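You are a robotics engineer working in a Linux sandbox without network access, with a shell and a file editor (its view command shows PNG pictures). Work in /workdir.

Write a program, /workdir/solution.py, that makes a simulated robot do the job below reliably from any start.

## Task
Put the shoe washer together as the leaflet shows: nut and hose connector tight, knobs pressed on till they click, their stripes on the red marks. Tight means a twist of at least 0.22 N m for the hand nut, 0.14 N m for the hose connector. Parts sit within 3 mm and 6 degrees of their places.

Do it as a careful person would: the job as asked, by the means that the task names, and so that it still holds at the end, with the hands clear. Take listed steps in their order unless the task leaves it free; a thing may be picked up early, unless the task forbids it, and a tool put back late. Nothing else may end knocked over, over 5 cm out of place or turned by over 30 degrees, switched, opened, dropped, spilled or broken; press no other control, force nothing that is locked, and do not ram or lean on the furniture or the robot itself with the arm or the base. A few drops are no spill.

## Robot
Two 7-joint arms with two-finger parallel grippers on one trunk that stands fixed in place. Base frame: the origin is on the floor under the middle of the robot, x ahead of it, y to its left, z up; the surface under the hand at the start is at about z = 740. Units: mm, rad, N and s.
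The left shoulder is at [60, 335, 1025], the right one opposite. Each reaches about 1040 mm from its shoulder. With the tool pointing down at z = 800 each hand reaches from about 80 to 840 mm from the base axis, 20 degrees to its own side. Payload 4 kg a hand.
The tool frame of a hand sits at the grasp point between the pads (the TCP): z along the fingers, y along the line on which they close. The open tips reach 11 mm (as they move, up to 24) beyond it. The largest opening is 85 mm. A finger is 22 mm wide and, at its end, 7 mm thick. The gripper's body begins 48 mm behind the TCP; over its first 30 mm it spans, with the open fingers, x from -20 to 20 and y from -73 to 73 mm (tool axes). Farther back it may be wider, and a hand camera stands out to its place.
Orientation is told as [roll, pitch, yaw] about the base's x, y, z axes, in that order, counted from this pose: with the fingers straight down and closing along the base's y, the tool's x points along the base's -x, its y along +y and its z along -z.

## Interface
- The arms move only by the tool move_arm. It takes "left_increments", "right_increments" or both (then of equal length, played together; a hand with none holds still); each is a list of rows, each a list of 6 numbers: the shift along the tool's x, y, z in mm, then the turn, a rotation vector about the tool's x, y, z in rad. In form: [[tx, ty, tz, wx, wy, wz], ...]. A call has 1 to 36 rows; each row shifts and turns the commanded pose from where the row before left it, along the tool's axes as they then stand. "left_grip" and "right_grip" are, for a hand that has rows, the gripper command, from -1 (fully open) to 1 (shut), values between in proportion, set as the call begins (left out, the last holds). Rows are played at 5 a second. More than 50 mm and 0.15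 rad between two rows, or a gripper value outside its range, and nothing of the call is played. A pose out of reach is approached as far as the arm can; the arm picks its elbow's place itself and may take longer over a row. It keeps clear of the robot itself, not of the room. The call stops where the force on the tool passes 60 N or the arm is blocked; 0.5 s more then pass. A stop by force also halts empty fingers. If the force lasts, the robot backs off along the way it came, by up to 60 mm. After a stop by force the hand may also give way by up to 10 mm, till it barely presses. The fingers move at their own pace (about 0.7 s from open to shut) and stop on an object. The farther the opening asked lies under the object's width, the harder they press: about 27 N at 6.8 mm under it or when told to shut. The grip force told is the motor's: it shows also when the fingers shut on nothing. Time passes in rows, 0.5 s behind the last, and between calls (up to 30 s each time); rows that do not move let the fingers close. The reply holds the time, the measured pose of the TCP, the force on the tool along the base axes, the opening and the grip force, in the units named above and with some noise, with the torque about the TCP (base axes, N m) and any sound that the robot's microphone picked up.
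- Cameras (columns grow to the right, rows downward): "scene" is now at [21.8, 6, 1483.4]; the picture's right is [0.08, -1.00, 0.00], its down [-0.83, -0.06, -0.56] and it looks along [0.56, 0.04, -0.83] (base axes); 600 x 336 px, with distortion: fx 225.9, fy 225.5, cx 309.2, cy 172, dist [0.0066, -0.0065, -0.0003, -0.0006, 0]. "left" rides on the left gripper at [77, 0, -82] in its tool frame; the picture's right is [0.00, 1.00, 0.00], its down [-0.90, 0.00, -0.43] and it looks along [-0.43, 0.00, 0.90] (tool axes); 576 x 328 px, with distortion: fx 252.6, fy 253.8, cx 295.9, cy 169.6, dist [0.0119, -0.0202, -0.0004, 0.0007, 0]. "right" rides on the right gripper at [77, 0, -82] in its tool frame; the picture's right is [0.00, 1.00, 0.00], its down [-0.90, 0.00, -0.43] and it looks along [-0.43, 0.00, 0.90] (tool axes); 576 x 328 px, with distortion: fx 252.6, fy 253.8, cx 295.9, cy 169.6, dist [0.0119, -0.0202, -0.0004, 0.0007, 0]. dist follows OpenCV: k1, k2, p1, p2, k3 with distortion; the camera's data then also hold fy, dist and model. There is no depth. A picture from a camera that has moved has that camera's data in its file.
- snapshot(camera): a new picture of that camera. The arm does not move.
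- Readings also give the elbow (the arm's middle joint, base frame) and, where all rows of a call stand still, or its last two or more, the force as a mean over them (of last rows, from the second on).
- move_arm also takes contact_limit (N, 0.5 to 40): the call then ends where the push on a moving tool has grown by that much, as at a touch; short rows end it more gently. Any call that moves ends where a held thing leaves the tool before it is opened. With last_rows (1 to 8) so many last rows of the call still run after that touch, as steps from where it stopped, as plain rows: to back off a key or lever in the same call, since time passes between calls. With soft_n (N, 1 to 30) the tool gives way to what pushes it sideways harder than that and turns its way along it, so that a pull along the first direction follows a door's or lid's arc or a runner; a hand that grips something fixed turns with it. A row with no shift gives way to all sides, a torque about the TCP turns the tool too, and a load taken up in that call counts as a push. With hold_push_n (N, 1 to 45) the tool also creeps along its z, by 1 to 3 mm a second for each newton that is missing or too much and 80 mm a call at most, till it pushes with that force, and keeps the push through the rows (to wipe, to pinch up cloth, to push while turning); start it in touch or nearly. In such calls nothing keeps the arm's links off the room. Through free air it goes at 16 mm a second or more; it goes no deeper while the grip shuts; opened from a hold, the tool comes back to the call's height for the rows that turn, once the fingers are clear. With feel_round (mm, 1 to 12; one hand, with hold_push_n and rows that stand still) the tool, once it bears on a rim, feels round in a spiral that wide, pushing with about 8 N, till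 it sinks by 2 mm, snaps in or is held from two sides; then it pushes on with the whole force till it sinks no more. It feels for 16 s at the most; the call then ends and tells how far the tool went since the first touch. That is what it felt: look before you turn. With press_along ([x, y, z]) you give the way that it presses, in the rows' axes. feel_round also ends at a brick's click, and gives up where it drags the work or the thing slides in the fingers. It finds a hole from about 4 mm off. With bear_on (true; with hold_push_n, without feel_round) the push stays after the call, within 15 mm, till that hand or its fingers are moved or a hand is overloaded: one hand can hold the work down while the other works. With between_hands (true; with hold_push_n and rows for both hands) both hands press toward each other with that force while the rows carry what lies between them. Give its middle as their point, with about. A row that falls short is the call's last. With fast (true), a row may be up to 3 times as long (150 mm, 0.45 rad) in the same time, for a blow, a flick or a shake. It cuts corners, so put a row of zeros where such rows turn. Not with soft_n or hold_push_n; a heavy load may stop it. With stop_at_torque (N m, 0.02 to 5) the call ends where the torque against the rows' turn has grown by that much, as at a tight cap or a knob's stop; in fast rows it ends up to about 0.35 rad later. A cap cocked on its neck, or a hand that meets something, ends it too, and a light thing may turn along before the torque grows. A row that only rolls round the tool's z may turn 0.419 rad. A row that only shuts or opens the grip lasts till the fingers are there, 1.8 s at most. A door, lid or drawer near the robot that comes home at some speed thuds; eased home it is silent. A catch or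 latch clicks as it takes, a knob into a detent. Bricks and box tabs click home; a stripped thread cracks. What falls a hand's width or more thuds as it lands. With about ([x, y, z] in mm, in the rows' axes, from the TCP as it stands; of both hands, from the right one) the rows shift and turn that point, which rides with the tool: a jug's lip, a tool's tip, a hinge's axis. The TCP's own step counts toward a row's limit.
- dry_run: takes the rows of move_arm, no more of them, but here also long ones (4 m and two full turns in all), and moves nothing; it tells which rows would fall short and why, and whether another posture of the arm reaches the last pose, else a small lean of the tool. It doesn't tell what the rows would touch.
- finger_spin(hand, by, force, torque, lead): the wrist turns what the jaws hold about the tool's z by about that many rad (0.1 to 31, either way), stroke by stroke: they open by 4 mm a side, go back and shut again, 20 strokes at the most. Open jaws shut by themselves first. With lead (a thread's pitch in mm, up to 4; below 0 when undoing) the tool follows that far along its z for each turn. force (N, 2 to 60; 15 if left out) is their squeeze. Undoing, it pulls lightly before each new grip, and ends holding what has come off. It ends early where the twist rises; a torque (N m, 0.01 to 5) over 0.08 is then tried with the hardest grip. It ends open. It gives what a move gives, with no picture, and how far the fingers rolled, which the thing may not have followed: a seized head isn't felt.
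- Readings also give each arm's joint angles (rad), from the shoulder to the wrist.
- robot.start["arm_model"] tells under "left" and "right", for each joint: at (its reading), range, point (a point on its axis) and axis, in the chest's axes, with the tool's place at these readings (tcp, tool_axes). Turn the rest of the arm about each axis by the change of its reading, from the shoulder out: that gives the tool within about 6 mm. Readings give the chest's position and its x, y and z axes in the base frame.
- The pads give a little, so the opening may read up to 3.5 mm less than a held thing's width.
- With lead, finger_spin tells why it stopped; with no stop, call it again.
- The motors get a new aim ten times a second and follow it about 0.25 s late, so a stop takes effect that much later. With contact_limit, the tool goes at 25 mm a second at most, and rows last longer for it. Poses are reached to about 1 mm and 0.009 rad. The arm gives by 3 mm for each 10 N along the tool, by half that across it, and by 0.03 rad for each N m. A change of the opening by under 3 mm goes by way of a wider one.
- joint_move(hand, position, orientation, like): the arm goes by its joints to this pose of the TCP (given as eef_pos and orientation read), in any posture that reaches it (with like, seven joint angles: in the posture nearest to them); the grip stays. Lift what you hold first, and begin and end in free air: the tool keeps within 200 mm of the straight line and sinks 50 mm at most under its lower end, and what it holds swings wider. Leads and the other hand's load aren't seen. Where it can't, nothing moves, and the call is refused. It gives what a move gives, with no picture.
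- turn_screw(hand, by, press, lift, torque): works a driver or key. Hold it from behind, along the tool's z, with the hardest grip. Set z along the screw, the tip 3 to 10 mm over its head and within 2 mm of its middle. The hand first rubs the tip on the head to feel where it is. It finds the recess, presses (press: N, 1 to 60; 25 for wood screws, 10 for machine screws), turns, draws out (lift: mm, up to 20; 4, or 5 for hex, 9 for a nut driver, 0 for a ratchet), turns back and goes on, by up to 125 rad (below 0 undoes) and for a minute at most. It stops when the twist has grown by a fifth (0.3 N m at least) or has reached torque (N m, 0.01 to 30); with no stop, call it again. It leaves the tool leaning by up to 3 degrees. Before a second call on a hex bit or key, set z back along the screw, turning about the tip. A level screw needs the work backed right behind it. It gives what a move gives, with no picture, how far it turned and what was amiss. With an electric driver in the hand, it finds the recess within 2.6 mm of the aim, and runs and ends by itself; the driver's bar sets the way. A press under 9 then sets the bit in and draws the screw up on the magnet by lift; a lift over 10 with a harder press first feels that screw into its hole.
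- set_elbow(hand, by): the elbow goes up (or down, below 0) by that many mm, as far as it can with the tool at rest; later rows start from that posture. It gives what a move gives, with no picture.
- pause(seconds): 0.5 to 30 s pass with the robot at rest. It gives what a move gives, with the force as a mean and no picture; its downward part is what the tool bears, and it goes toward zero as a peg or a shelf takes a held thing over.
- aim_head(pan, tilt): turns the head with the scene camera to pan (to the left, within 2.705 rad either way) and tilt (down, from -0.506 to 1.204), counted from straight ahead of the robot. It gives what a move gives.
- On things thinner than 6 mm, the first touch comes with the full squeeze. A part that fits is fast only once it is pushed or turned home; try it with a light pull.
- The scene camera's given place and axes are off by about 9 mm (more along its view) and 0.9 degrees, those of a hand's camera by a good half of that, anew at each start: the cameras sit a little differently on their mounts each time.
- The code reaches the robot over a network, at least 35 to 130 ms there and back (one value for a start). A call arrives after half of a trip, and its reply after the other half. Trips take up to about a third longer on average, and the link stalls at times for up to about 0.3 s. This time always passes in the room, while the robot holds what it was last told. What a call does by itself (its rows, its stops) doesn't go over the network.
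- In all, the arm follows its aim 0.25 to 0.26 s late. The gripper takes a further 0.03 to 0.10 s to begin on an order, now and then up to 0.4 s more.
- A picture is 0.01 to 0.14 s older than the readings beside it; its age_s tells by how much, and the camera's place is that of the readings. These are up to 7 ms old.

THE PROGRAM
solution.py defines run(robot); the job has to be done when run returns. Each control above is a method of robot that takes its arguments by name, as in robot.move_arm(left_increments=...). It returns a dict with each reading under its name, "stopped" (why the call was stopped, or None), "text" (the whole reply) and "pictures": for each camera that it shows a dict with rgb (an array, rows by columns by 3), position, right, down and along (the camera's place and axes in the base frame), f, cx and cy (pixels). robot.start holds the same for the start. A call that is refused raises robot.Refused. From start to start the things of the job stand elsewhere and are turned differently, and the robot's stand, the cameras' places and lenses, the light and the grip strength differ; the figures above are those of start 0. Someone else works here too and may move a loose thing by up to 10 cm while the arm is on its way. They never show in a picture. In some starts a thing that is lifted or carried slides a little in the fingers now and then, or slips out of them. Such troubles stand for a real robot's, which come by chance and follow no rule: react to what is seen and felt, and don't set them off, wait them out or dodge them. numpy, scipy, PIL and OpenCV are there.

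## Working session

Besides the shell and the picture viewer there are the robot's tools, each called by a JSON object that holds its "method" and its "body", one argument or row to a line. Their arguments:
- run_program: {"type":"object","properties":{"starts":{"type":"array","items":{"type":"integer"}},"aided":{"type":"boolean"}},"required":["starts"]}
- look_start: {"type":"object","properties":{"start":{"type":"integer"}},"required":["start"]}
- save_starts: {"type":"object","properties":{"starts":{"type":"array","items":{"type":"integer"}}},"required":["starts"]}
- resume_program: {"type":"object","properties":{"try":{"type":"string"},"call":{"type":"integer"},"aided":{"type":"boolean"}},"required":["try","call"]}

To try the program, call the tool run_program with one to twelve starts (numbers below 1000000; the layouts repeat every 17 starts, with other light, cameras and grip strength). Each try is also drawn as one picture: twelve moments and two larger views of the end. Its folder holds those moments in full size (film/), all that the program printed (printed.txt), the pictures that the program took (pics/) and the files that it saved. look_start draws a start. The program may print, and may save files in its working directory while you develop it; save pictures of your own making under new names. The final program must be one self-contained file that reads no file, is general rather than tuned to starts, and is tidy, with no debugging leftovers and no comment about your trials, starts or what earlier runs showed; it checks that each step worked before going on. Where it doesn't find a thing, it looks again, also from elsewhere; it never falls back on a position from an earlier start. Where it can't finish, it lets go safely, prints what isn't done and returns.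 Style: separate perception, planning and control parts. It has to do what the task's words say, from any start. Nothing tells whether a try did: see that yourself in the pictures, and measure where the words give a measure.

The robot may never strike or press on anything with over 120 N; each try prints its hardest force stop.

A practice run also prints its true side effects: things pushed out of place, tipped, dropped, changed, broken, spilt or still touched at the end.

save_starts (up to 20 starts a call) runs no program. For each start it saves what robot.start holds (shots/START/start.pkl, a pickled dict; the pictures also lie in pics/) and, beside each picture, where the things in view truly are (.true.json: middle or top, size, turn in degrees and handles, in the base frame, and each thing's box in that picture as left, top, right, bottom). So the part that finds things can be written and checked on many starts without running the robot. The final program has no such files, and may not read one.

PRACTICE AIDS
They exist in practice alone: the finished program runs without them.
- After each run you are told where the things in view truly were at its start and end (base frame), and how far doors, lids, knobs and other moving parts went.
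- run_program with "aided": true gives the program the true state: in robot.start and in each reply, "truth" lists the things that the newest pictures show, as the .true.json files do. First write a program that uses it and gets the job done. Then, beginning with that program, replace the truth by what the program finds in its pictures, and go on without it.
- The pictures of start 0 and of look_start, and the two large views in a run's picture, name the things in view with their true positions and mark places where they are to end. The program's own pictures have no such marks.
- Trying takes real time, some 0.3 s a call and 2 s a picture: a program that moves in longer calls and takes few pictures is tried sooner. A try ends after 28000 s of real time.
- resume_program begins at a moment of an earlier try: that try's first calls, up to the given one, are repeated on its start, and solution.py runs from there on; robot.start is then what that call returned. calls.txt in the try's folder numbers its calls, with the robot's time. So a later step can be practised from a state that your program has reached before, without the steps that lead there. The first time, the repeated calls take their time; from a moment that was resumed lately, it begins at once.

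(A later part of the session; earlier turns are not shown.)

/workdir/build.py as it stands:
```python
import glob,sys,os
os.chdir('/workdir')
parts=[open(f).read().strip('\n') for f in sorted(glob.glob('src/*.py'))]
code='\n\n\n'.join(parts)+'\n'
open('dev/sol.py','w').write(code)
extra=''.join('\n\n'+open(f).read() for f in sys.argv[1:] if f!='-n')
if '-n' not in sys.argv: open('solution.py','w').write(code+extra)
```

```bash
cd /workdir; python3 build.py dev/s1.py; cat dev/pb2.py dev/e3.py dev/e4.py | head -150; sed -n 1,60p truth_all.txt
```

```text
R0=np.diag([-1.,1,-1])
SH={'left':np.array([60,335,1025.]),'right':np.array([60,-335,1025.])}
def tool(p,yaw=0,pitch=0,roll=0): return frame(p,Rotation.from_euler('xyz',[roll,pitch,yaw]).as_matrix()@R0)
def split(R):
    t=swing(-UP,R[:,2])[:3,:3]; M=t.T@R@R0
    return Rotation.from_matrix(t).as_rotvec(),np.arctan2(M[1,0],M[0,0])
def join(t,y): return Rotation.from_rotvec(t).as_matrix()@tool((0,0,0),y)[:3,:3]
class H:
    def __init__(s,robot,side):
        s.r=robot; s.h=side; s.read(robot.start); s.C=s.T.copy()
    def read(s,r):
        h=s.h; s.last=r; s.T=frame(r[h+'_eef_pos'],Rotation.from_euler('xyz',r[h+'_orientation']).as_matrix()@R0); return r
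    def unwrap(s,T):
        t,y=split(T[:3,:3]); w=T[:3,3]-309.5*T[:3,2]-SH[s.h]; az=np.arctan2(w[1],w[0])
        return t,az+(y-az)%(2*np.pi)
    def say(s,tag,T=None):
        r=s.last;h=s.h
        print(tag,h[0],'t',r['time'],np.round(s.T[:3,3],1).tolist(),'' if T is None else f'err {np.round(s.T[:3,3]-T[:3,3],2).tolist()} {np.round(1000*Rotation.from_matrix(s.T[:3,:3]@T[:3,:3].T).as_rotvec()).astype(int).tolist()}','F',r.get(h+'_mean force',r[h+'_ft_force']),'M',r[h+'_wrist_torque'],'w',r[h+'_opening'],r[h+'_grasp_force'],(r['stopped'] or '')[:75],[(k,r[k]) for k in r if k not in s.r.start and k not in('truth','pictures') and 'allow' not in k and 'mean force' not in k and 'stop' not in k] or '')
    def go(s,*Ts,step=45,still=0,tag=None,w=None,short=False,**kw):
        rows=[];A=s.C;poses=[A];kw_touch=kw.pop('touch',False)
        for B in Ts:
            t0,y0=s.unwrap(A); t1,y1=s.unwrap(B)
            if short or gap(A,B)[1]<0.3: y1=y0+wrap(y1-y0)
            n=int(max(1,np.ceil(gap(A,B)[0]/step),np.ceil(np.hypot(norm(t1-t0)*1.2,y1-y0)/0.135)))
            K=A
            for i in range(1,n+1):
                N=frame(A[:3,3]+(B[:3,3]-A[:3,3])*i/n,join(t0+(t1-t0)*i/n,y0+(y1-y0)*i/n)); rows.append(step_between(K,N).tolist()); K=N; poses.append(N)
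            A=B
        rows+=[[0]*6]*still
        if w is not None: kw[s.h+'_grip']=float(np.clip(1-2*w/85,-1,1))
        for k in range(0,len(rows),36):
            r=s.read(s.r.move_arm(**{s.h+'_increments':rows[k:k+36]},**kw))
            if r['stopped']: break
        s.C=poses[-1]
        if r['stopped'] and "row's line" in r['stopped']:
            import re
            i=k+int(re.search(r'row (\d+)',r['stopped'])[1]); a,b=poses[min(i,len(poses)-1)-1],poses[min(i,len(poses)-1)]; d=b[:3,3]-a[:3,3]
            s.C=blend(a,b,dot(s.T[:3,3]-a[:3,3],d)/max(d@d,1e-9))
        elif r['stopped'] or 'hold_push_n' in kw or 'soft_n' in kw or any('reach' in k for k in r): s.C=s.T.copy()
        elif norm(np.array(r[s.h+'_ft_force']))<3 and not kw_touch: s.C=blend(s.C,s.T,0.5)
        if tag or r['stopped']: s.say(tag,Ts[-1] if Ts else s.C)
        return r
    def settle(s,T,n=3,tag=None):
        for i in range(n):
            s.go(T,still=1,tag=tag)
            if gap(s.T,T)[0]<0.6: break
    def grip(s,w,tag='grip'): return s.go(still=1,w=w,tag=tag)
    def snap(s): return s.r.snapshot(camera=s.h)
    def over(s,T,z=1080):
        up=lambda X:shift(z=max(0,z-X[2,3]))@X
        s.go(up(s.C),up(T))
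    def call(s,name,**kw):
        r=s.read(getattr(s.r,name)(**kw)); s.C=s.T.copy(); s.say(name); return r
def pick(h,T,w,z=1050,back=40):
    h.go(still=1,w=w); h.over(T@shift(z=-back),z); h.go(T@shift(z=-back),still=1); h.go(T,contact_limit=8,tag='down'); h.settle(T); h.grip(0); G=h.T.copy()
    h.go(raised(h.C,20),still=3,tag='lift'); h.snap(); return G
W=frame((450.3,0,740))
def rail(h,P,G,angle,plate,lead=1,err=(0,0)):
    g=inverse(P)@G
    def at(z,r=143,t=0,yaw=0):
        return W@turn(z=deg(angle))@shift(r+err[0],t+err[1],z)@shift(0,20*lead,0)@turn(z=-deg(yaw)*lead)@shift(0,-20*lead,0)@turn(z=deg(-90))@shift(0,-plate,0)@g
    h.over(at(245,139,-2.5*lead,12),1160); h.go(at(232,139,-2.5*lead,12),still=1); h.settle(at(228,139,-2.5*lead,12),tag='above')
    h.go(at(218,139,-2.5*lead,12),contact_limit=4,tag='down'); h.snap()
    h.go(at(218,143.5,-2.5*lead,12),at(218,143.5,1.8*lead,12),step=3,still=3,tag='side',touch=True); h.snap()
    h.go(at(218,143.5,1.8*lead,6),at(218,144,1.8*lead,0),at(218,145,1.5*lead,0),step=3,still=3,tag='square',touch=True); h.snap()
    for z,r,t in ((208,144.5,1),(190,143,0),(150,143,0),(110,143,0),(80,143,0)):
        r=h.go(at(z,r,t*lead),contact_limit=8,still=3,tag=f'z{z}',touch=True)
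        if r['stopped']: break
    print('bottom',(h.T@inverse(g))[2,3]-740)
    h.snap(); h.grip(35); h.go(raised(h.C,60)); h.snap()
def run(robot):
    L,R=H(robot,'left'),H(robot,'right')
    R.go(tool((400,-330,1100),-0.5))
    P=frame((608.9,517.3,740))@turn(z=deg(38.6))
    G=pick(L,tool((608.9,517.3,740+28),deg(38.6+90)),50); g=inverse(P)@G
    at=lambda z,a=0:W@shift(190,100,234+z)@turn(z=deg(a))@g
    L.over(at(20),1030); L.settle(at(15,20),tag='knob above')
    L.go(at(-3,20),contact_limit=4,still=2,tag='knob touch')
    for k in range(8):
        r=L.go(raised(L.C,-1.5),still=3,tag='press',touch=True)
        if r['left_ft_force'][2]>28: break
    L.snap(); L.go(raised(L.T,1),still=3,tag='relax',touch=True); L.go(raised(L.C,2),still=3,tag='pull',touch=True); L.go(raised(L.C,-2),still=1,touch=True)
    for k in range(4): L.go(L.C@turn(z=deg(5)),still=3,tag='twist',touch=True)
    L.grip(50); L.go(raised(L.C,25)); L.snap()
    P=frame((415.5,527.2,740))@turn(z=deg(37.5))
    G=pick(L,P@tool((0,8.2,172),deg(90)),45); rail(L,P,G,135,14)
    P=frame((649.4,195.1,740))@turn(z=deg(88.6))
    G=pick(L,P@tool((0,3.3,175),deg(180)),40,z=1080); rail(L,P,G,90,9,-1,(0,1))
    L.over(tool((400,330,1100),0.5))
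    T=tool((558.3,-324.6,740+28),deg(90))
    G=pick(R,T,45); g=inverse(frame((558.3,-324.6,740)))@G
    at=lambda z:W@shift(190,-100,234+z)@turn(z=deg(90))@g
    R.over(at(20),1030); R.settle(at(18),tag='conn above'); R.snap()
    R.go(at(-3),contact_limit=4,still=2,tag='conn touch'); R.snap()
    for i in range(3):
        r=R.call('finger_spin',hand='right',by=12,force=15,torque=0.2,lead=1.5); R.snap()
    R.go(raised(R.C,40)); R.snap()
W=frame((450.3,0,740))
def pick(h,T,w,z=1050,back=40):
    h.go(still=1,w=w); h.over(T@shift(z=-back),z); h.go(T@shift(z=-back),still=1); h.go(T,contact_limit=8); h.settle(T); h.grip(0); G=h.T.copy()
    h.go(raised(h.C,20),still=3); h.snap(); return G
def onto(h,P,G,low,yaw,w,z=1050):
    g=inverse(P)@G
    at=lambda z:W@shift(z=z)@turn(z=deg(yaw))@g
    h.over(at(245),z); h.settle(at(232)); h.snap()
    r=h.go(at(low),contact_limit=6,still=2,tag=f'onto{low}',touch=True); print('bottom',(h.T@inverse(g))[2,3]-740)
    h.go(still=4,w=w,tag='open'); h.go(h.C@shift(z=-25),raised(h.C@shift(z=-25),max(20,1040-h.C[2,3]))); h.snap()
def strokes(h,axis,G,span,w,lead,n,squeeze):
    at=lambda a,dz:frame(axis)@shift(z=dz)@turn(z=a)@inverse(frame(axis))@G
    dz=0
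    for k in range(n):
        h.go(still=1,w=w+12); h.go(*[at(a,dz) for a in np.linspace(-span/2 if k else 0,span/2,int(span/.12)+1)[1:]],short=True,still=1); h.go(still=1,w=w-squeeze)
        A=np.linspace(0,span,int(span/.06)+1)[1:]
        r=h.go(*[at(span/2-a,dz-lead*a/2/np.pi) for a in A],short=True,still=3,stop_at_torque=0.1,tag=f'stroke{k}',touch=True)
        dz=max(dz-lead*span/2/np.pi,-9.5)
        if r['stopped']: return True
def tighten(h,axis,n,limit):
    h.go(still=1,w=0,touch=True)
    for k in range(n):
        r=h.go(frame(axis)@turn(z=-0.02)@inverse(frame(axis))@h.C,still=3,tag='tight',touch=True)
        if r[h.h+'_wrist_torque'][2]>limit or 'heard' in r: break
def run(robot):
    L,R=H(robot,'left'),H(robot,'right'); LP,RP=tool((400,330,1100),0.5),tool((400,-330,1100),-0.5)
    R.go(RP)
    G=pick(L,tool((354.3,258.3,740+23),deg(49),deg(28))@shift(z=-11),65); onto(L,frame((354.3,258.3,740))@turn(z=deg(-86.2)),G,100,0,60); L.over(LP)
    G=pick(R,tool((447.7,-232,740+40),deg(100)),60); onto(R,frame((447.7,-232,740))@turn(z=deg(100)),G,143,180,55); R.over(RP)
    G=pick(L,tool((492.6,232,740+26),deg(315)),50); onto(L,frame((492.6,232,740)),G,157,180,50); L.over(LP)
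    G=pick(R,tool((707,-254,740+40),deg(176)),60,z=1030); onto(R,frame((707,-254,740))@turn(z=deg(176)),G,143,180,55,z=1030)
    T=tool((760,37,740+11),deg(75),deg(35))@shift(z=-15)
    R.go(still=1,w=50); R.over(T@shift(z=-300),1050); R.go(T@shift(z=-300)); R.go(T@shift(z=-30),still=1); R.go(T,contact_limit=6,tag='sp'); R.settle(T); R.grip(0); G=R.T.copy(); R.go(raised(R.C,20)); R.go(R.C@shift(z=-300))
    onto(R,frame((760,37,740))@turn(z=deg(75)),G,168,200,50)
    G=pick(R,tool((291,-239,740+40),deg(55)),60); onto(R,frame((291,-239,740))@turn(z=deg(55)),G,184,180,55); R.over(RP)
    P=frame((620.7,325.2,740))@turn(z=deg(168.3+22.5)); G=pick(L,P@tool((0,0,26),0),58); g=inverse(P)@G
    at=lambda z:W@shift(z=z)@turn(z=deg(135))@g
    L.over(at(245)); L.settle(at(234)); L.snap(); L.go(at(210),contact_limit=4,still=2,tag='nut touch'); print('bottom',(L.T@inverse(g))[2,3]-740)
    strokes(L,W[:3,3],L.C.copy(),np.pi/2,39,2,22,3); L.snap(); tighten(L,W[:3,3],25,1.5); L.grip(55); L.go(raised(L.C,40)); L.snap(); L.over(LP)
    P=frame((558.3,-324.6,740)); G=pick(R,tool((558.3,-324.6,740+12),deg(200),deg(15))@shift(z=-16.5),45); g=inverse(P)@G
    at=lambda z:W@shift(190,-100,234+z)@g
    R.over(at(20),1030); R.settle(at(18)); R.go(at(-3),contact_limit=4,still=2,tag='conn touch'); print('bottom',(R.T@inverse(g))[2,3]-974)
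    A=apply(W,(190,-100,0)); strokes(R,A,R.C.copy(),1.2,28.5,2.5,24,3); R.snap(); tighten(R,A,25,1.5); R.grip(45); R.go(raised(R.C,40)); R.snap()
--- 0 [427.4, 169.8, 1095.7] [410.1, -208.1, 1142.5] [0.2, -0.2, 1024.9] [0.077, 0.979]
   black brush ring [448.0, -232.0, 755.0] [88.0, 88.0, 30.0] -80.0 0 [740.0, 770.0] 
   hand nut [621.0, 325.0, 751.0] [42.0, 42.0, 23.0] 168.0 0 [740.0, 763.0] 
   lint filter [649.0, 195.0, 825.0] [40.0, 22.0, 171.0] 89.0 0 [740.0, 911.0] 
   lint filter [719.0, -444.0, 825.0] [40.0, 22.0, 171.0] 17.0 0 [740.0, 911.0] 
   orange brush ring [707.0, -254.0, 755.0] [88.0, 88.0, 30.0] 86.0 0 [740.0, 770.0] 
   shoe washer [482.0, 0.0, 863.0] [318.0, 381.0, 247.0] -90.0 0 [740.0, 987.0] 
   soap cup [448.0, -326.0, 758.0] [36.0, 36.0, 36.0] -97.0 0 [740.0, 776.0] 
   spindle spacer [493.0, 232.0, 748.0] [34.0, 34.0, 16.0] -99.0 0 [740.0, 756.0] 
   wall brush [290.0, -410.0, 835.0] [40.0, 32.0, 171.0] -90.0 0 [750.0, 921.0] 
   wall brush [325.0, 496.0, 825.0] [40.0, 32.0, 171.0] -11.0 0 [740.0, 911.0] 
   wall brush [366.0, -465.0, 825.0] [40.0, 32.0, 171.0] 172.0 0 [740.0, 911.0] 
   wall brush [415.0, 527.0, 825.0] [40.0, 32.0, 171.0] 37.0 0 [740.0, 911.0] 
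   wall brush [552.0, -230.0, 825.0] [40.0, 32.0, 171.0] -35.0 0 [740.0, 911.0] 
   wall brush [581.0, 200.0, 825.0] [40.0, 32.0, 171.0] -111.0 0 [740.0, 911.0] 
   wash disc [354.0, 258.0, 755.0] [144.0, 144.0, 30.0] -86.0 0 [740.0, 770.0] 
   yellow brush ring [291.0, -239.0, 755.0] [88.0, 88.0, 30.0] -35.0 0 [740.0, 770.0] 
--- 1 [420.3, 186.4, 1141.0] [409.1, -209.9, 1147.1] [-0.1, 0.1, 1024.8] [0.108, 0.962]
   black brush ring [440.0, -230.0, 755.0] [88.0, 88.0, 30.0] -101.0 0 [740.0, 770.0] 
   lint filter [622.0, 351.0, 825.0] [40.0, 22.0, 171.0] 118.0 0 [740.0, 911.0] 
   lint filter [774.0, -263.0, 825.0] [40.0, 22.0, 171.0] 13.0 0 [740.0, 911.0] 
   orange brush ring [569.0, -258.0, 755.0] [88.0, 88.0, 30.0] -94.0 0 [740.0, 770.0] 
   shoe washer [465.0, 13.0, 863.0] [318.0, 381.0, 247.0] -87.0 0 [740.0, 987.0] 
   soap cup [702.0, -188.0, 758.0] [36.0, 36.0, 36.0] 177.0 0 [740.0, 776.0] 
   spindle spacer [456.0, 263.0, 748.0] [34.0, 34.0, 16.0] -77.0 0 [740.0, 756.0] 
   spindle spacer [583.0, 252.0, 748.0] [34.0, 34.0, 16.0] 153.0 0 [740.0, 756.0] 
   wall brush [419.0, -416.0, 835.0] [40.0, 32.0, 171.0] -125.0 0 [750.0, 921.0] 
   wall brush [424.0, 521.0, 825.0] [40.0, 32.0, 171.0] 51.0 0 [740.0, 911.0] 
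   wall brush [482.0, -349.0, 825.0] [40.0, 32.0, 171.0] -79.0 0 [740.0, 911.0] 
   wall brush [536.0, 415.0, 835.0] [40.0, 32.0, 171.0] -90.0 0 [750.0, 921.0] 
   wall brush [636.0, -308.0, 756.0] [40.0, 32.0, 171.0] -16.0 90 [740.0, 772.0] 
   wall brush [676.0, 422.0, 825.0] [40.0, 32.0, 171.0] -35.0 0 [740.0, 911.0] 
   wash disc [345.0, 289.0, 755.0] [144.0, 144.0, 30.0] 88.0 0 [740.0, 770.0] 
   yellow brush ring [314.0, -264.0, 755.0] [88.0, 88.0, 30.0] -87.0 0 [740.0, 770.0] 
--- 2 [359.6, 110.2, 1162.0] [390.5, -243.5, 1145.0] [-0.0, -0.0, 1024.7] [-0.136, 1.016]
   black brush ring [400.0, -300.0, 755.0] [88.0, 88.0, 30.0] -90.0 0 [740.0, 770.0] 
   hand nut [576.0, 152.0, 751.0] [42.0, 42.0, 23.0] -62.0 0 [740.0, 763.0] 
   lint filter [370.0, -523.0, 825.0] [40.0, 22.0, 171.0] 33.0 0 [740.0, 911.0] 
   lint filter [660.0, 133.0, 825.0] [40.0, 22.0, 171.0] 116.0 0 [740.0, 911.0] 
   orange brush ring [553.0, -306.0, 755.0] [88.0, 88.0, 30.0] -97.0 0 [740.0, 770.0] 
   shoe washer [409.0, -65.0, 863.0] [318.0, 381.0, 247.0] -94.0 0 [740.0, 987.0] 
   spindle spacer [342.0, 442.0, 748.0] [34.0, 34.0, 16.0] -113.0 0 [740.0, 756.0] 
   spindle spacer [422.0, 206.0, 748.0] [34.0, 34.0, 16.0] -66.0 0 [740.0, 756.0] 
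   wall brush [240.0, -526.0, 825.0] [40.0, 32.0, 171.0] 103.0 0 [740.0, 911.0] 
   wall brush [288.0, -415.0, 825.0] [40.0, 32.0, 171.0] -33.0 0 [740.0, 911.0] 
   wall brush [494.0, 476.0, 825.0] [40.0, 32.0, 171.0] 71.0 0 [740.0, 911.0] 
   wall brush [538.0, 258.0, 825.0] [40.0, 32.0, 171.0] -23.0 0 [740.0, 911.0] 
   wall brush [571.0, 319.0, 825.0] [40.0, 32.0, 171.0] -103.0 0 [740.0, 911.0] 
   wall brush [652.0, -397.0, 825.0] [40.0, 32.0, 171.0] 86.0 0 [740.0, 911.0] 
   wash disc [296.0, 207.0, 755.0] [144.0, 144.0, 30.0] -97.0 0 [740.0, 770.0] 
   yellow brush ring [290.0, -308.0, 755.0] [88.0, 88.0, 30.0] 80.0 0 [740.0, 770.0] 
--- 3 [351.0, 134.9, 1162.4] [506.1, -197.7, 1053.8] [-0.1, -0.1, 1024.7] [0.026, 0.866]
   black brush ring [552.0, -293.0, 755.0] [88.0, 88.0, 30.0] -92.0 0 [740.0, 770.0] 
   lint filter [494.0, 434.0, 825.0] [40.0, 22.0, 171.0] -80.0 0 [740.0, 911.0] 
   lint filter [642.0, -391.0, 825.0] [40.0, 22.0, 171.0] 58.0 0 [740.0, 911.0] 
   orange brush ring [767.0, -316.0, 755.0] [88.0, 88.0, 30.0] 47.0 0 [740.0, 770.0] 
   shoe washer [570.0, -56.0, 863.0] [318.0, 381.0, 247.0] -92.0 0 [740.0, 987.0] 
   soap cup [789.0, -418.0, 758.0] [36.0, 36.0, 36.0] -26.0 0 [740.0, 776.0] 
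   spindle spacer [579.0, 219.0, 748.0] [34.0, 34.0, 16.0] -139.0 0 [740.0, 756.0] 
   spindle spacer [843.0, 77.0, 748.0] [34.0, 34.0, 16.0] -74.0 0 [740.0, 756.0] 
```

{"method": "run_program", "body": {
  "starts": [0,1,2,3,4,5,6,7,8,9,10,11],
  "aided": true
}}

```text
start 0: the program ran to its end; ended at 133 s after 82 calls; force stops 0; side effects: none; picture: runs/010_start0/film.png
truly, at the start (base frame, mm): shoe washer middle [482.0, 0.0, 863.0], turned -90.0 degrees; wall brush middle [415.0, 527.0, 825.0], turned 37.0 degrees; wall brush middle [325.0, 496.0, 825.0], turned -11.0 degrees; lint filter middle [649.0, 195.0, 825.0], turned 89.0 degrees; wall brush middle [581.0, 200.0, 825.0], turned -111.0 degrees; wall brush middle [290.0, -410.0, 835.0], turned -90.0 degrees; wall brush middle [366.0, -465.0, 825.0], turned 172.0 degrees; lint filter middle [719.0, -444.0, 825.0], turned 17.0 degrees; wall brush middle [552.0, -230.0, 825.0], turned -35.0 degrees; wash disc middle [354.0, 258.0, 755.0], turned -86.0 degrees; black brush ring middle [448.0, -232.0, 755.0], turned -80.0 degrees; orange brush ring middle [707.0, -254.0, 755.0], turned 86.0 degrees; spindle spacer middle [493.0, 232.0, 748.0], turned -99.0 degrees; yellow brush ring middle [291.0, -239.0, 755.0], turned -35.0 degrees; soap cup middle [448.0, -326.0, 758.0], turned -97.0 degrees; hand nut middle [621.0, 325.0, 751.0], turned 168.0 degrees
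truly, at the end (base frame, mm): shoe washer middle [482.0, 0.0, 863.0], turned -90.0 degrees; wall brush middle [415.0, 527.0, 825.0], turned 37.0 degrees; wall brush middle [325.0, 496.0, 825.0], turned -11.0 degrees; lint filter middle [649.0, 195.0, 825.0], turned 89.0 degrees; wall brush middle [581.0, 200.0, 825.0], turned -111.0 degrees; wall brush middle [290.0, -410.0, 835.0], turned -90.0 degrees; wall brush middle [366.0, -465.0, 825.0], turned 172.0 degrees; lint filter middle [719.0, -444.0, 825.0], turned 17.0 degrees; wall brush middle [552.0, -230.0, 825.0], turned -35.0 degrees; wash disc middle [354.0, 258.0, 755.0], turned -86.0 degrees; black brush ring middle [448.0, -232.0, 755.0], turned -80.0 degrees; orange brush ring middle [707.0, -254.0, 755.0], turned 86.0 degrees; spindle spacer middle [493.0, 232.0, 748.0], turned -99.0 degrees; yellow brush ring middle [291.0, -239.0, 755.0], turned -35.0 degrees; soap cup middle [448.0, -326.0, 758.0], turned -97.0 degrees; hand nut middle [621.0, 325.0, 751.0], turned 168.0 degrees
24

start 1: the program ran to its end; ended at 135 s after 82 calls; force stops 0; side effects: none; picture: runs/010_start1/film.png
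truly, at the start (base frame, mm): shoe washer middle [465.0, 13.0, 863.0], turned -87.0 degrees; wall brush middle [424.0, 521.0, 825.0], turned 51.0 degrees; wall brush middle [676.0, 422.0, 825.0], turned -35.0 degrees; lint filter middle [622.0, 351.0, 825.0], turned 118.0 degrees; wall brush middle [536.0, 415.0, 835.0], turned -90.0 degrees; wall brush middle [482.0, -349.0, 825.0], turned -79.0 degrees; wall brush middle [419.0, -416.0, 835.0], turned -125.0 degrees; lint filter middle [774.0, -263.0, 825.0], turned 13.0 degrees; wall brush middle [636.0, -308.0, 756.0], turned -16.0 degrees; wash disc middle [345.0, 289.0, 755.0], turned 88.0 degrees; black brush ring middle [440.0, -230.0, 755.0], turned -101.0 degrees; spindle spacer middle [583.0, 252.0, 748.0], turned 153.0 degrees; orange brush ring middle [569.0, -258.0, 755.0], turned -94.0 degrees; spindle spacer middle [456.0, 263.0, 748.0], turned -77.0 degrees; yellow brush ring middle [314.0, -264.0, 755.0], turned -87.0 degrees; soap cup middle [702.0, -188.0, 758.0], turned 177.0 degrees
truly, at the end (base frame, mm): shoe washer middle [465.0, 13.0, 863.0], turned -87.0 degrees; wall brush middle [424.0, 521.0, 825.0], turned 51.0 degrees; wall brush middle [676.0, 422.0, 825.0], turned -35.0 degrees; lint filter middle [622.0, 351.0, 825.0], turned 118.0 degrees; wall brush middle [536.0, 415.0, 835.0], turned -90.0 degrees; wall brush middle [482.0, -349.0, 825.0], turned -79.0 degrees; wall brush middle [419.0, -416.0, 835.0], turned -125.0 degrees; lint filter middle [774.0, -263.0, 825.0], turned 13.0 degrees; wall brush middle [636.0, -308.0, 756.0], turned -16.0 degrees; wash disc middle [345.0, 289.0, 755.0], turned 88.0 degrees; black brush ring middle [440.0, -230.0, 755.0], turned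 -101.0 degrees; spindle spacer middle [583.0, 252.0, 748.0], turned 153.0 degrees; orange brush ring middle [569.0, -258.0, 755.0], turned -94.0 degrees; spindle spacer middle [456.0, 263.0, 748.0], turned -77.0 degrees; yellow brush ring middle [314.0, -264.0, 755.0], turned -87.0 degrees; soap cup middle [702.0, -188.0, 758.0], turned 177.0 degrees
24

start 2: the program ran to its end; ended at 139 s after 83 calls; force stops 0; side effects: none; picture: runs/010_start2/film.png
truly, at the start (base frame, mm): shoe washer middle [409.0, -65.0, 863.0], turned -94.0 degrees; wall brush middle [571.0, 319.0, 825.0], turned -103.0 degrees; wall brush middle [538.0, 258.0, 825.0], turned -23.0 degrees; lint filter middle [660.0, 133.0, 825.0], turned 116.0 degrees; wall brush middle [494.0, 476.0, 825.0], turned 71.0 degrees; wall brush middle [240.0, -526.0, 825.0], turned 103.0 degrees; wall brush middle [288.0, -415.0, 825.0], turned -33.0 degrees; lint filter middle [370.0, -523.0, 825.0], turned 33.0 degrees; wall brush middle [652.0, -397.0, 825.0], turned 86.0 degrees; wash disc middle [296.0, 207.0, 755.0], turned -97.0 degrees; black brush ring middle [400.0, -300.0, 755.0], turned -90.0 degrees; spindle spacer middle [422.0, 206.0, 748.0], turned -66.0 degrees; orange brush ring middle [553.0, -306.0, 755.0], turned -97.0 degrees; spindle spacer middle [342.0, 442.0, 748.0], turned -113.0 degrees; yellow brush ring middle [290.0, -308.0, 755.0], turned 80.0 degrees; hand nut middle [576.0, 152.0, 751.0], turned -62.0 degrees
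truly, at the end (base frame, mm): shoe washer middle [409.0, -65.0, 863.0], turned -94.0 degrees; wall brush middle [571.0, 319.0, 825.0], turned -103.0 degrees; wall brush middle [538.0, 258.0, 825.0], turned -23.0 degrees; lint filter middle [660.0, 133.0, 825.0], turned 116.0 degrees; wall brush middle [494.0, 476.0, 825.0], turned 71.0 degrees; wall brush middle [240.0, -526.0, 825.0], turned 103.0 degrees; wall brush middle [288.0, -415.0, 825.0], turned -33.0 degrees; lint filter middle [370.0, -523.0, 825.0], turned 33.0 degrees; wall brush middle [652.0, -397.0, 825.0], turned 86.0 degrees; wash disc middle [296.0, 207.0, 755.0], turned -97.0 degrees; black brush ring middle [400.0, -300.0, 755.0], turned -90.0 degrees; spindle spacer middle [422.0, 206.0, 748.0], turned -66.0 degrees; orange brush ring middle [553.0, -306.0, 755.0], turned -97.0 degrees; spindle spacer middle [342.0, 442.0, 748.0], turned -113.0 degrees; yellow brush ring middle [290.0, -308.0, 755.0], turned 80.0 degrees; hand nut middle [576.0, 152.0, 751.0], turned -62.0 degrees
24

start 3: the program ran to its end; ended at 126 s after 82 calls; force stops 0; side effects: none; picture: runs/010_start3/film.png
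truly, at the start (base frame, mm): shoe washer middle [570.0, -56.0, 863.0], turned -92.0 degrees; wall brush middle [433.0, 490.0, 825.0], turned 4.0 degrees; wall brush middle [585.0, 432.0, 825.0], turned 13.0 degrees; lint filter middle [494.0, 434.0, 825.0], turned -80.0 degrees; wall brush middle [780.0, 385.0, 788.0], turned 38.0 degrees; wall brush middle [453.0, -382.0, 825.0], turned 102.0 degrees; wall brush middle [640.0, -527.0, 825.0], turned 68.0 degrees; lint filter middle [642.0, -391.0, 825.0], turned 58.0 degrees; wall brush middle [632.0, -287.0, 825.0], turned -85.0 degrees; wash disc middle [454.0, 203.0, 755.0], turned -94.0 degrees; black brush ring middle [552.0, -293.0, 755.0], turned -92.0 degrees; spindle spacer middle [843.0, 77.0, 748.0], turned -74.0 degrees; orange brush ring middle [767.0, -316.0, 755.0], turned 47.0 degrees; spindle spacer middle [579.0, 219.0, 748.0], turned -139.0 degrees; yellow brush ring middle [424.0, -297.0, 755.0], turned -92.0 degrees; soap cup middle [789.0, -418.0, 758.0], turned -26.0 degrees
truly, at the end (base frame, mm): shoe washer middle [570.0, -56.0, 863.0], turned -92.0 degrees; wall brush middle [433.0, 490.0, 825.0], turned 4.0 degrees; wall brush middle [585.0, 432.0, 825.0], turned 13.0 degrees; lint filter middle [494.0, 434.0, 825.0], turned -80.0 degrees; wall brush middle [780.0, 385.0, 788.0], turned 38.0 degrees; wall brush middle [453.0, -382.0, 825.0], turned 102.0 degrees; wall brush middle [640.0, -527.0, 825.0], turned 68.0 degrees; lint filter middle [642.0, -391.0, 825.0], turned 58.0 degrees; wall brush middle [632.0, -287.0, 825.0], turned -85.0 degrees; wash disc middle [454.0, 203.0, 755.0], turned -94.0 degrees; black brush ring middle [552.0, -293.0, 755.0], turned -92.0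 degrees; orange brush ring middle [767.0, -316.0, 755.0], turned 47.0 degrees; spindle spacer middle [579.0, 219.0, 748.0], turned -139.0 degrees; yellow brush ring middle [424.0, -297.0, 755.0], turned -92.0 degrees; soap cup middle [789.0, -418.0, 758.0], turned -26.0 degrees; hand nut middle [701.0, 242.0, 751.0], turned 51.0 degrees
24

start 4: the program ran to its end; ended at 137 s after 82 calls; force stops 0; side effects: none; picture: runs/010_start4/film.png
truly, at the start (base frame, mm): shoe washer middle [471.0, 10.0, 863.0], turned -92.0 degrees; wall brush middle [576.0, 498.0, 825.0], turned 163.0 degrees; wall brush middle [483.0, 254.0, 756.0], turned -17.0 degrees; lint filter middle [499.0, 498.0, 825.0], turned -119.0 degrees; wall brush middle [577.0, 256.0, 755.0], turned 24.0 degrees; wall brush middle [315.0, -397.0, 835.0], turned -92.0 degrees; wall brush middle [754.0, -349.0, 825.0], turned 29.0 degrees; lint filter middle [310.0, -477.0, 825.0], turned -153.0 degrees; wall brush middle [677.0, -222.0, 755.0], turned 180.0 degrees; wash disc middle [342.0, 265.0, 755.0], turned -90.0 degrees; black brush ring middle [448.0, -278.0, 755.0], turned -97.0 degrees; spindle spacer middle [304.0, 510.0, 748.0], turned 179.0 degrees; orange brush ring middle [561.0, -259.0, 755.0], turned -90.0 degrees; spindle spacer middle [434.0, 231.0, 748.0], turned -66.0 degrees; yellow brush ring middle [326.0, -224.0, 755.0], turned -95.0 degrees; soap cup middle [761.0, -174.0, 758.0], turned 48.0 degrees
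truly, at the end (base frame, mm): shoe washer middle [471.0, 10.0, 863.0], turned -92.0 degrees; wall brush middle [576.0, 498.0, 825.0], turned 163.0 degrees; wall brush middle [483.0, 254.0, 756.0], turned -17.0 degrees; lint filter middle [499.0, 498.0, 825.0], turned -119.0 degrees; wall brush middle [577.0, 256.0, 755.0], turned 24.0 degrees; wall brush middle [315.0, -397.0, 835.0], turned -92.0 degrees; wall brush middle [754.0, -349.0, 825.0], turned 29.0 degrees; lint filter middle [310.0, -477.0, 825.0], turned -153.0 degrees; wall brush middle [677.0, -222.0, 755.0], turned 180.0 degrees; wash disc middle [342.0, 265.0, 755.0], turned -90.0 degrees; black brush ring middle [448.0, -278.0, 755.0], turned -97.0 degrees; spindle spacer middle [304.0, 510.0, 748.0], turned 179.0 degrees; orange brush ring middle [561.0, -259.0, 755.0], turned -90.0 degrees; spindle spacer middle [434.0, 231.0, 748.0], turned -66.0 degrees; yellow brush ring middle [326.0, -224.0, 755.0], turned -95.0 degrees; soap cup middle [761.0, -174.0, 758.0], turned 48.0 degrees
24

start 5: the program ran to its end; ended at 133 s after 82 calls; force stops 0; side effects: none; picture: runs/010_start5/film.png
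truly, at the start (base frame, mm): shoe washer middle [436.0, 1.0, 863.0], turned -86.0 degrees; wall brush middle [532.0, 419.0, 835.0], turned 86.0 degrees; wall brush middle [416.0, 633.0, 755.0], turned -144.0 degrees; lint filter middle [581.0, 364.0, 825.0], turned 168.0 degrees; wall brush middle [433.0, 531.0, 756.0], turned -149.0 degrees; wall brush middle [263.0, -474.0, 825.0], turned -144.0 degrees; wall brush middle [684.0, -341.0, 825.0], turned 143.0 degrees; lint filter middle [484.0, -476.0, 825.0], turned -48.0 degrees; wall brush middle [600.0, -399.0, 825.0], turned 12.0 degrees; wash disc middle [337.0, 279.0, 755.0], turned -83.0 degrees; black brush ring middle [395.0, -248.0, 755.0], turned -14.0 degrees; spindle spacer middle [484.0, 271.0, 748.0], turned 145.0 degrees; orange brush ring middle [529.0, -244.0, 755.0], turned -95.0 degrees; spindle spacer middle [456.0, 332.0, 748.0], turned -12.0 degrees; yellow brush ring middle [255.0, -232.0, 755.0], turned -86.0 degrees; soap cup middle [582.0, -338.0, 758.0], turned 64.0 degrees
truly, at the end (base frame, mm): shoe washer middle [436.0, 1.0, 863.0], turned -86.0 degrees; wall brush middle [532.0, 419.0, 835.0], turned 86.0 degrees; wall brush middle [416.0, 633.0, 755.0], turned -144.0 degrees; lint filter middle [581.0, 364.0, 825.0], turned 168.0 degrees; wall brush middle [433.0, 531.0, 756.0], turned -149.0 degrees; wall brush middle [263.0, -474.0, 825.0], turned -144.0 degrees; wall brush middle [684.0, -341.0, 825.0], turned 143.0 degrees; lint filter middle [484.0, -476.0, 825.0], turned -48.0 degrees; wall brush middle [600.0, -399.0, 825.0], turned 12.0 degrees; wash disc middle [337.0, 279.0, 755.0], turned -83.0 degrees; black brush ring middle [395.0, -248.0, 755.0], turned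 -14.0 degrees; spindle spacer middle [484.0, 271.0, 748.0], turned 145.0 degrees; orange brush ring middle [529.0, -244.0, 755.0], turned -95.0 degrees; spindle spacer middle [456.0, 332.0, 748.0], turned -12.0 degrees; yellow brush ring middle [255.0, -232.0, 755.0], turned -86.0 degrees; soap cup middle [582.0, -338.0, 758.0], turned 64.0 degrees
24

start 6: the program ran to its end; ended at 134 s after 83 calls; force stops 0; side effects: none; picture: runs/010_start6/film.png
truly, at the start (base frame, mm): shoe washer middle [432.0, 0.0, 863.0], turned -90.0 degrees; wall brush middle [316.0, 516.0, 825.0], turned 38.0 degrees; wall brush middle [611.0, 375.0, 825.0], turned -40.0 degrees; lint filter middle [386.0, 525.0, 825.0], turned -42.0 degrees; wall brush middle [583.0, 202.0, 825.0], turned 104.0 degrees; wall brush middle [367.0, -332.0, 825.0], turned -113.0 degrees; wall brush middle [680.0, -299.0, 825.0], turned 16.0 degrees; lint filter middle [740.0, -131.0, 825.0], turned 91.0 degrees; wall brush middle [396.0, -471.0, 825.0], turned 157.0 degrees; wash disc middle [297.0, 272.0, 755.0], turned -75.0 degrees; black brush ring middle [405.0, -228.0, 755.0], turned 103.0 degrees; spindle spacer middle [474.0, 218.0, 748.0], turned -23.0 degrees; orange brush ring middle [543.0, -287.0, 755.0], turned -124.0 degrees; spindle spacer middle [608.0, 480.0, 748.0], turned 87.0 degrees; yellow brush ring middle [269.0, -237.0, 755.0], turned 84.0 degrees; soap cup middle [270.0, -333.0, 758.0], turned -70.0 degrees
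truly, at the end (base frame, mm): shoe washer middle [432.0, 0.0, 863.0], turned -90.0 degrees; wall brush middle [316.0, 516.0, 825.0], turned 38.0 degrees; wall brush middle [611.0, 375.0, 825.0], turned -40.0 degrees; lint filter middle [386.0, 525.0, 825.0], turned -42.0 degrees; wall brush middle [583.0, 202.0, 825.0], turned 104.0 degrees; wall brush middle [367.0, -332.0, 825.0], turned -113.0 degrees; wall brush middle [680.0, -299.0, 825.0], turned 16.0 degrees; lint filter middle [740.0, -131.0, 825.0], turned 91.0 degrees; wall brush middle [396.0, -471.0, 825.0], turned 157.0 degrees; wash disc middle [297.0, 272.0, 755.0], turned -75.0 degrees; black brush ring middle [405.0, -228.0, 755.0], turned 103.0 degrees; spindle spacer middle [474.0, 218.0, 748.0], turned -23.0 degrees; orange brush ring middle [543.0, -287.0, 755.0], turned -124.0 degrees; spindle spacer middle [608.0, 480.0, 748.0], turned 87.0 degrees; yellow brush ring middle [269.0, -237.0, 755.0], turned 84.0 degrees; soap cup middle [270.0, -333.0, 758.0], turned -70.0 degrees
24

start 7: the program ran to its end; ended at 140 s after 84 calls; force stops 0; side effects: none; picture: runs/010_start7/film.png
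truly, at the start (base frame, mm): shoe washer middle [399.0, -14.0, 863.0], turned -89.0 degrees; wall brush middle [600.0, 437.0, 825.0], turned 124.0 degrees; wall brush middle [480.0, 247.0, 825.0], turned 61.0 degrees; lint filter middle [591.0, 369.0, 825.0], turned -66.0 degrees; wall brush middle [497.0, 513.0, 825.0], turned -164.0 degrees; wall brush middle [236.0, -474.0, 825.0], turned 26.0 degrees; wall brush middle [436.0, -566.0, 756.0], turned 177.0 degrees; lint filter middle [686.0, -294.0, 825.0], turned -33.0 degrees; wall brush middle [506.0, -473.0, 825.0], turned 2.0 degrees; wash disc middle [356.0, 265.0, 755.0], turned -96.0 degrees; black brush ring middle [399.0, -247.0, 755.0], turned -91.0 degrees; spindle spacer middle [583.0, 252.0, 748.0], turned -57.0 degrees; orange brush ring middle [539.0, -262.0, 755.0], turned -72.0 degrees; spindle spacer middle [699.0, 141.0, 748.0], turned 139.0 degrees; yellow brush ring middle [275.0, -251.0, 755.0], turned 88.0 degrees; soap cup middle [274.0, -340.0, 758.0], turned -66.0 degrees
truly, at the end (base frame, mm): shoe washer middle [399.0, -14.0, 863.0], turned -89.0 degrees; wall brush middle [600.0, 437.0, 825.0], turned 124.0 degrees; wall brush middle [480.0, 247.0, 825.0], turned 61.0 degrees; lint filter middle [591.0, 369.0, 825.0], turned -66.0 degrees; wall brush middle [497.0, 513.0, 825.0], turned -164.0 degrees; wall brush middle [236.0, -474.0, 825.0], turned 26.0 degrees; wall brush middle [436.0, -566.0, 756.0], turned 177.0 degrees; lint filter middle [686.0, -294.0, 825.0], turned -33.0 degrees; wall brush middle [506.0, -473.0, 825.0], turned 2.0 degrees; wash disc middle [356.0, 265.0, 755.0], turned -96.0 degrees; black brush ring middle [399.0, -247.0, 755.0], turned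 -91.0 degrees; spindle spacer middle [583.0, 252.0, 748.0], turned -57.0 degrees; orange brush ring middle [539.0, -262.0, 755.0], turned -72.0 degrees; yellow brush ring middle [275.0, -251.0, 755.0], turned 88.0 degrees; soap cup middle [274.0, -340.0, 758.0], turned -66.0 degrees; hand nut middle [497.0, 320.0, 751.0], turned -97.0 degrees
24

start 8: the program ran to its end; ended at 134 s after 90 calls; force stops 0; side effects: none; picture: runs/010_start8/film.png
truly, at the start (base frame, mm): shoe washer middle [533.0, 107.0, 863.0], turned -87.0 degrees; wall brush middle [485.0, 572.0, 825.0], turned -19.0 degrees; wall brush middle [524.0, 364.0, 825.0], turned 163.0 degrees; lint filter middle [719.0, 591.0, 825.0], turned -68.0 degrees; wall brush middle [351.0, 607.0, 825.0], turned -148.0 degrees; wall brush middle [497.0, -468.0, 755.0], turned -46.0 degrees; wall brush middle [424.0, -377.0, 825.0], turned -72.0 degrees; lint filter middle [614.0, -246.0, 825.0], turned -68.0 degrees; wall brush middle [551.0, -171.0, 764.0], turned -8.0 degrees; wash disc middle [402.0, 377.0, 755.0], turned -92.0 degrees; black brush ring middle [494.0, -130.0, 755.0], turned -92.0 degrees; spindle spacer middle [578.0, 421.0, 748.0], turned 7.0 degrees; orange brush ring middle [754.0, -319.0, 755.0], turned -161.0 degrees; spindle spacer middle [576.0, 617.0, 748.0], turned 58.0 degrees; yellow brush ring middle [360.0, -126.0, 755.0], turned -85.0 degrees; soap cup middle [670.0, -129.0, 758.0], turned -45.0 degrees
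truly, at the end (base frame, mm): shoe washer middle [533.0, 107.0, 863.0], turned -87.0 degrees; wall brush middle [485.0, 572.0, 825.0], turned -19.0 degrees; wall brush middle [524.0, 364.0, 825.0], turned 163.0 degrees; lint filter middle [719.0, 591.0, 825.0], turned -68.0 degrees; wall brush middle [351.0, 607.0, 825.0], turned -148.0 degrees; wall brush middle [497.0, -468.0, 755.0], turned -46.0 degrees; wall brush middle [424.0, -377.0, 825.0], turned -72.0 degrees; lint filter middle [614.0, -246.0, 825.0], turned -68.0 degrees; wall brush middle [551.0, -171.0, 764.0], turned -8.0 degrees; wash disc middle [402.0, 377.0, 755.0], turned -92.0 degrees; black brush ring middle [494.0, -130.0, 755.0], turned -92.0 degrees; spindle spacer middle [578.0, 421.0, 748.0], turned 7.0 degrees; orange brush ring middle [754.0, -319.0, 755.0], turned -161.0 degrees; spindle spacer middle [576.0, 617.0, 748.0], turned 58.0 degrees; yellow brush ring middle [360.0, -126.0, 755.0], turned -85.0 degrees; soap cup middle [670.0, -129.0, 758.0], turned -45.0 degrees
dry run says no left 0 [ 524.   99. 1074.]
dry run says no left 1 [ 524.   99. 1074.]
dry run says no left 2 [ 524.   99. 1074.]
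dry run says no left 3 [ 524.   99. 1074.]
dry run says no left 0 [ 518.   88. 1074.]
dry run says no left 1 [ 518.   88. 1074.]
dry run says no left 2 [ 518.   88. 1074.]
dry run says no left 3 [ 518.   88. 1074.]
24

start 9: the program ran to its end; ended at 129 s after 82 calls; force stops 0; side effects: none; picture: runs/010_start9/film.png
truly, at the start (base frame, mm): shoe washer middle [467.0, 2.0, 863.0], turned 90.0 degrees; wall brush middle [409.0, 509.0, 825.0], turned 79.0 degrees; wall brush middle [613.0, 196.0, 825.0], turned -7.0 degrees; lint filter middle [515.0, 426.0, 835.0], turned -4.0 degrees; wall brush middle [555.0, 537.0, 825.0], turned 50.0 degrees; wall brush middle [269.0, -386.0, 825.0], turned -6.0 degrees; wall brush middle [633.0, -387.0, 825.0], turned 63.0 degrees; lint filter middle [560.0, -196.0, 825.0], turned -89.0 degrees; wall brush middle [561.0, -469.0, 825.0], turned 124.0 degrees; wash disc middle [344.0, 265.0, 755.0], turned -90.0 degrees; black brush ring middle [448.0, -243.0, 755.0], turned -81.0 degrees; spindle spacer middle [491.0, 247.0, 748.0], turned 64.0 degrees; orange brush ring middle [657.0, -294.0, 755.0], turned -2.0 degrees; spindle spacer middle [453.0, 316.0, 748.0], turned -106.0 degrees; yellow brush ring middle [313.0, -220.0, 755.0], turned -91.0 degrees; soap cup middle [418.0, -340.0, 758.0], turned 108.0 degrees
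truly, at the end (base frame, mm): shoe washer middle [467.0, 2.0, 863.0], turned 90.0 degrees; wall brush middle [409.0, 509.0, 825.0], turned 79.0 degrees; wall brush middle [613.0, 196.0, 825.0], turned -7.0 degrees; lint filter middle [515.0, 426.0, 835.0], turned -4.0 degrees; wall brush middle [555.0, 537.0, 825.0], turned 50.0 degrees; wall brush middle [269.0, -386.0, 825.0], turned -6.0 degrees; wall brush middle [633.0, -387.0, 825.0], turned 63.0 degrees; lint filter middle [560.0, -196.0, 825.0], turned -89.0 degrees; wall brush middle [561.0, -469.0, 825.0], turned 124.0 degrees; wash disc middle [344.0, 265.0, 755.0], turned -90.0 degrees; black brush ring middle [448.0, -243.0, 755.0], turned -81.0 degrees; spindle spacer middle [491.0, 247.0, 748.0], turned 64.0 degrees; orange brush ring middle [657.0, -294.0, 755.0], turned -2.0 degrees; spindle spacer middle [453.0, 316.0, 748.0], turned -106.0 degrees; yellow brush ring middle [313.0, -220.0, 755.0], turned -91.0 degrees; soap cup middle [418.0, -340.0, 758.0], turned 108.0 degrees
24

start 10: the program ran to its end; ended at 129 s after 82 calls; force stops 0; side effects: none; picture: runs/010_start10/film.png
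truly, at the start (base frame, mm): shoe washer middle [456.0, -34.0, 863.0], turned -89.0 degrees; wall brush middle [499.0, 466.0, 825.0], turned 175.0 degrees; wall brush middle [478.0, 282.0, 825.0], turned -17.0 degrees; lint filter middle [565.0, 414.0, 825.0], turned -65.0 degrees; wall brush middle [575.0, 288.0, 825.0], turned -110.0 degrees; wall brush middle [276.0, -604.0, 756.0], turned -1.0 degrees; wall brush middle [684.0, -328.0, 825.0], turned -10.0 degrees; lint filter middle [363.0, -527.0, 825.0], turned -6.0 degrees; wall brush middle [618.0, -412.0, 825.0], turned 99.0 degrees; wash disc middle [312.0, 236.0, 755.0], turned -92.0 degrees; black brush ring middle [380.0, -297.0, 755.0], turned -85.0 degrees; spindle spacer middle [461.0, 205.0, 748.0], turned -121.0 degrees; orange brush ring middle [559.0, -308.0, 755.0], turned 39.0 degrees; spindle spacer middle [311.0, 464.0, 748.0], turned 26.0 degrees; yellow brush ring middle [254.0, -256.0, 755.0], turned -90.0 degrees; soap cup middle [445.0, -383.0, 758.0], turned -95.0 degrees
truly, at the end (base frame, mm): shoe washer middle [456.0, -34.0, 863.0], turned -89.0 degrees; wall brush middle [499.0, 466.0, 825.0], turned 175.0 degrees; wall brush middle [478.0, 282.0, 825.0], turned -17.0 degrees; lint filter middle [565.0, 414.0, 825.0], turned -65.0 degrees; wall brush middle [575.0, 288.0, 825.0], turned -110.0 degrees; wall brush middle [276.0, -604.0, 756.0], turned -1.0 degrees; wall brush middle [684.0, -328.0, 825.0], turned -10.0 degrees; lint filter middle [363.0, -527.0, 825.0], turned -6.0 degrees; wall brush middle [618.0, -412.0, 825.0], turned 99.0 degrees; wash disc middle [312.0, 236.0, 755.0], turned -92.0 degrees; black brush ring middle [380.0, -297.0, 755.0], turned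 -85.0 degrees; spindle spacer middle [461.0, 205.0, 748.0], turned -121.0 degrees; orange brush ring middle [559.0, -308.0, 755.0], turned 39.0 degrees; spindle spacer middle [311.0, 464.0, 748.0], turned 26.0 degrees; yellow brush ring middle [254.0, -256.0, 755.0], turned -90.0 degrees; soap cup middle [445.0, -383.0, 758.0], turned -95.0 degrees
24

start 11: the program ran to its end; ended at 124 s after 86 calls; force stops 0; side effects: none; picture: runs/010_start11/film.png
truly, at the start (base frame, mm): shoe washer middle [585.0, 163.0, 863.0], turned -89.0 degrees; wall brush middle [438.0, 803.0, 756.0], turned 13.0 degrees; wall brush middle [538.0, 684.0, 755.0], turned 149.0 degrees; lint filter middle [763.0, 515.0, 825.0], turned 0.0 degrees; wall brush middle [626.0, 456.0, 825.0], turned 59.0 degrees; wall brush middle [574.0, -200.0, 825.0], turned 67.0 degrees; wall brush middle [467.0, -161.0, 825.0], turned -170.0 degrees; lint filter middle [432.0, -317.0, 825.0], turned 178.0 degrees; wall brush middle [748.0, -195.0, 825.0], turned 72.0 degrees; wash disc middle [500.0, 420.0, 755.0], turned -87.0 degrees; black brush ring middle [542.0, -67.0, 755.0], turned -80.0 degrees; spindle spacer middle [775.0, 438.0, 748.0], turned -176.0 degrees; orange brush ring middle [679.0, -77.0, 755.0], turned 1.0 degrees; spindle spacer middle [692.0, 405.0, 748.0], turned -8.0 degrees; yellow brush ring middle [422.0, -75.0, 755.0], turned -100.0 degrees; soap cup middle [891.0, -49.0, 758.0], turned 162.0 degrees
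truly, at the end (base frame, mm): shoe washer middle [585.0, 163.0, 863.0], turned -89.0 degrees; wall brush middle [438.0, 803.0, 756.0], turned 13.0 degrees; wall brush middle [538.0, 684.0, 755.0], turned 149.0 degrees; lint filter middle [763.0, 515.0, 825.0], turned 0.0 degrees; wall brush middle [626.0, 456.0, 825.0], turned 59.0 degrees; wall brush middle [574.0, -200.0, 825.0], turned 67.0 degrees; wall brush middle [467.0, -161.0, 825.0], turned -170.0 degrees; lint filter middle [432.0, -317.0, 825.0], turned 178.0 degrees; wall brush middle [748.0, -195.0, 825.0], turned 72.0 degrees; wash disc middle [500.0, 420.0, 755.0], turned -87.0 degrees; black brush ring middle [542.0, -67.0, 755.0], turned -80.0 degrees; orange brush ring middle [679.0, -77.0, 755.0], turned 1.0 degrees; yellow brush ring middle [422.0, -75.0, 755.0], turned -100.0 degrees; soap cup middle [891.0, -49.0, 758.0], turned 162.0 degrees; hand nut middle [583.0, 658.0, 751.0], turned 158.0 degrees; hose connector middle [358.0, 85.0, 757.0], turned -82.0 degrees
dry run says no left 0 [ 576.  156. 1074.]
dry run says no left 1 [ 576.  156. 1074.]
dry run says no left 2 [ 576.  156. 1074.]
dry run says no left 3 [ 576.  156. 1074.]
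24
```

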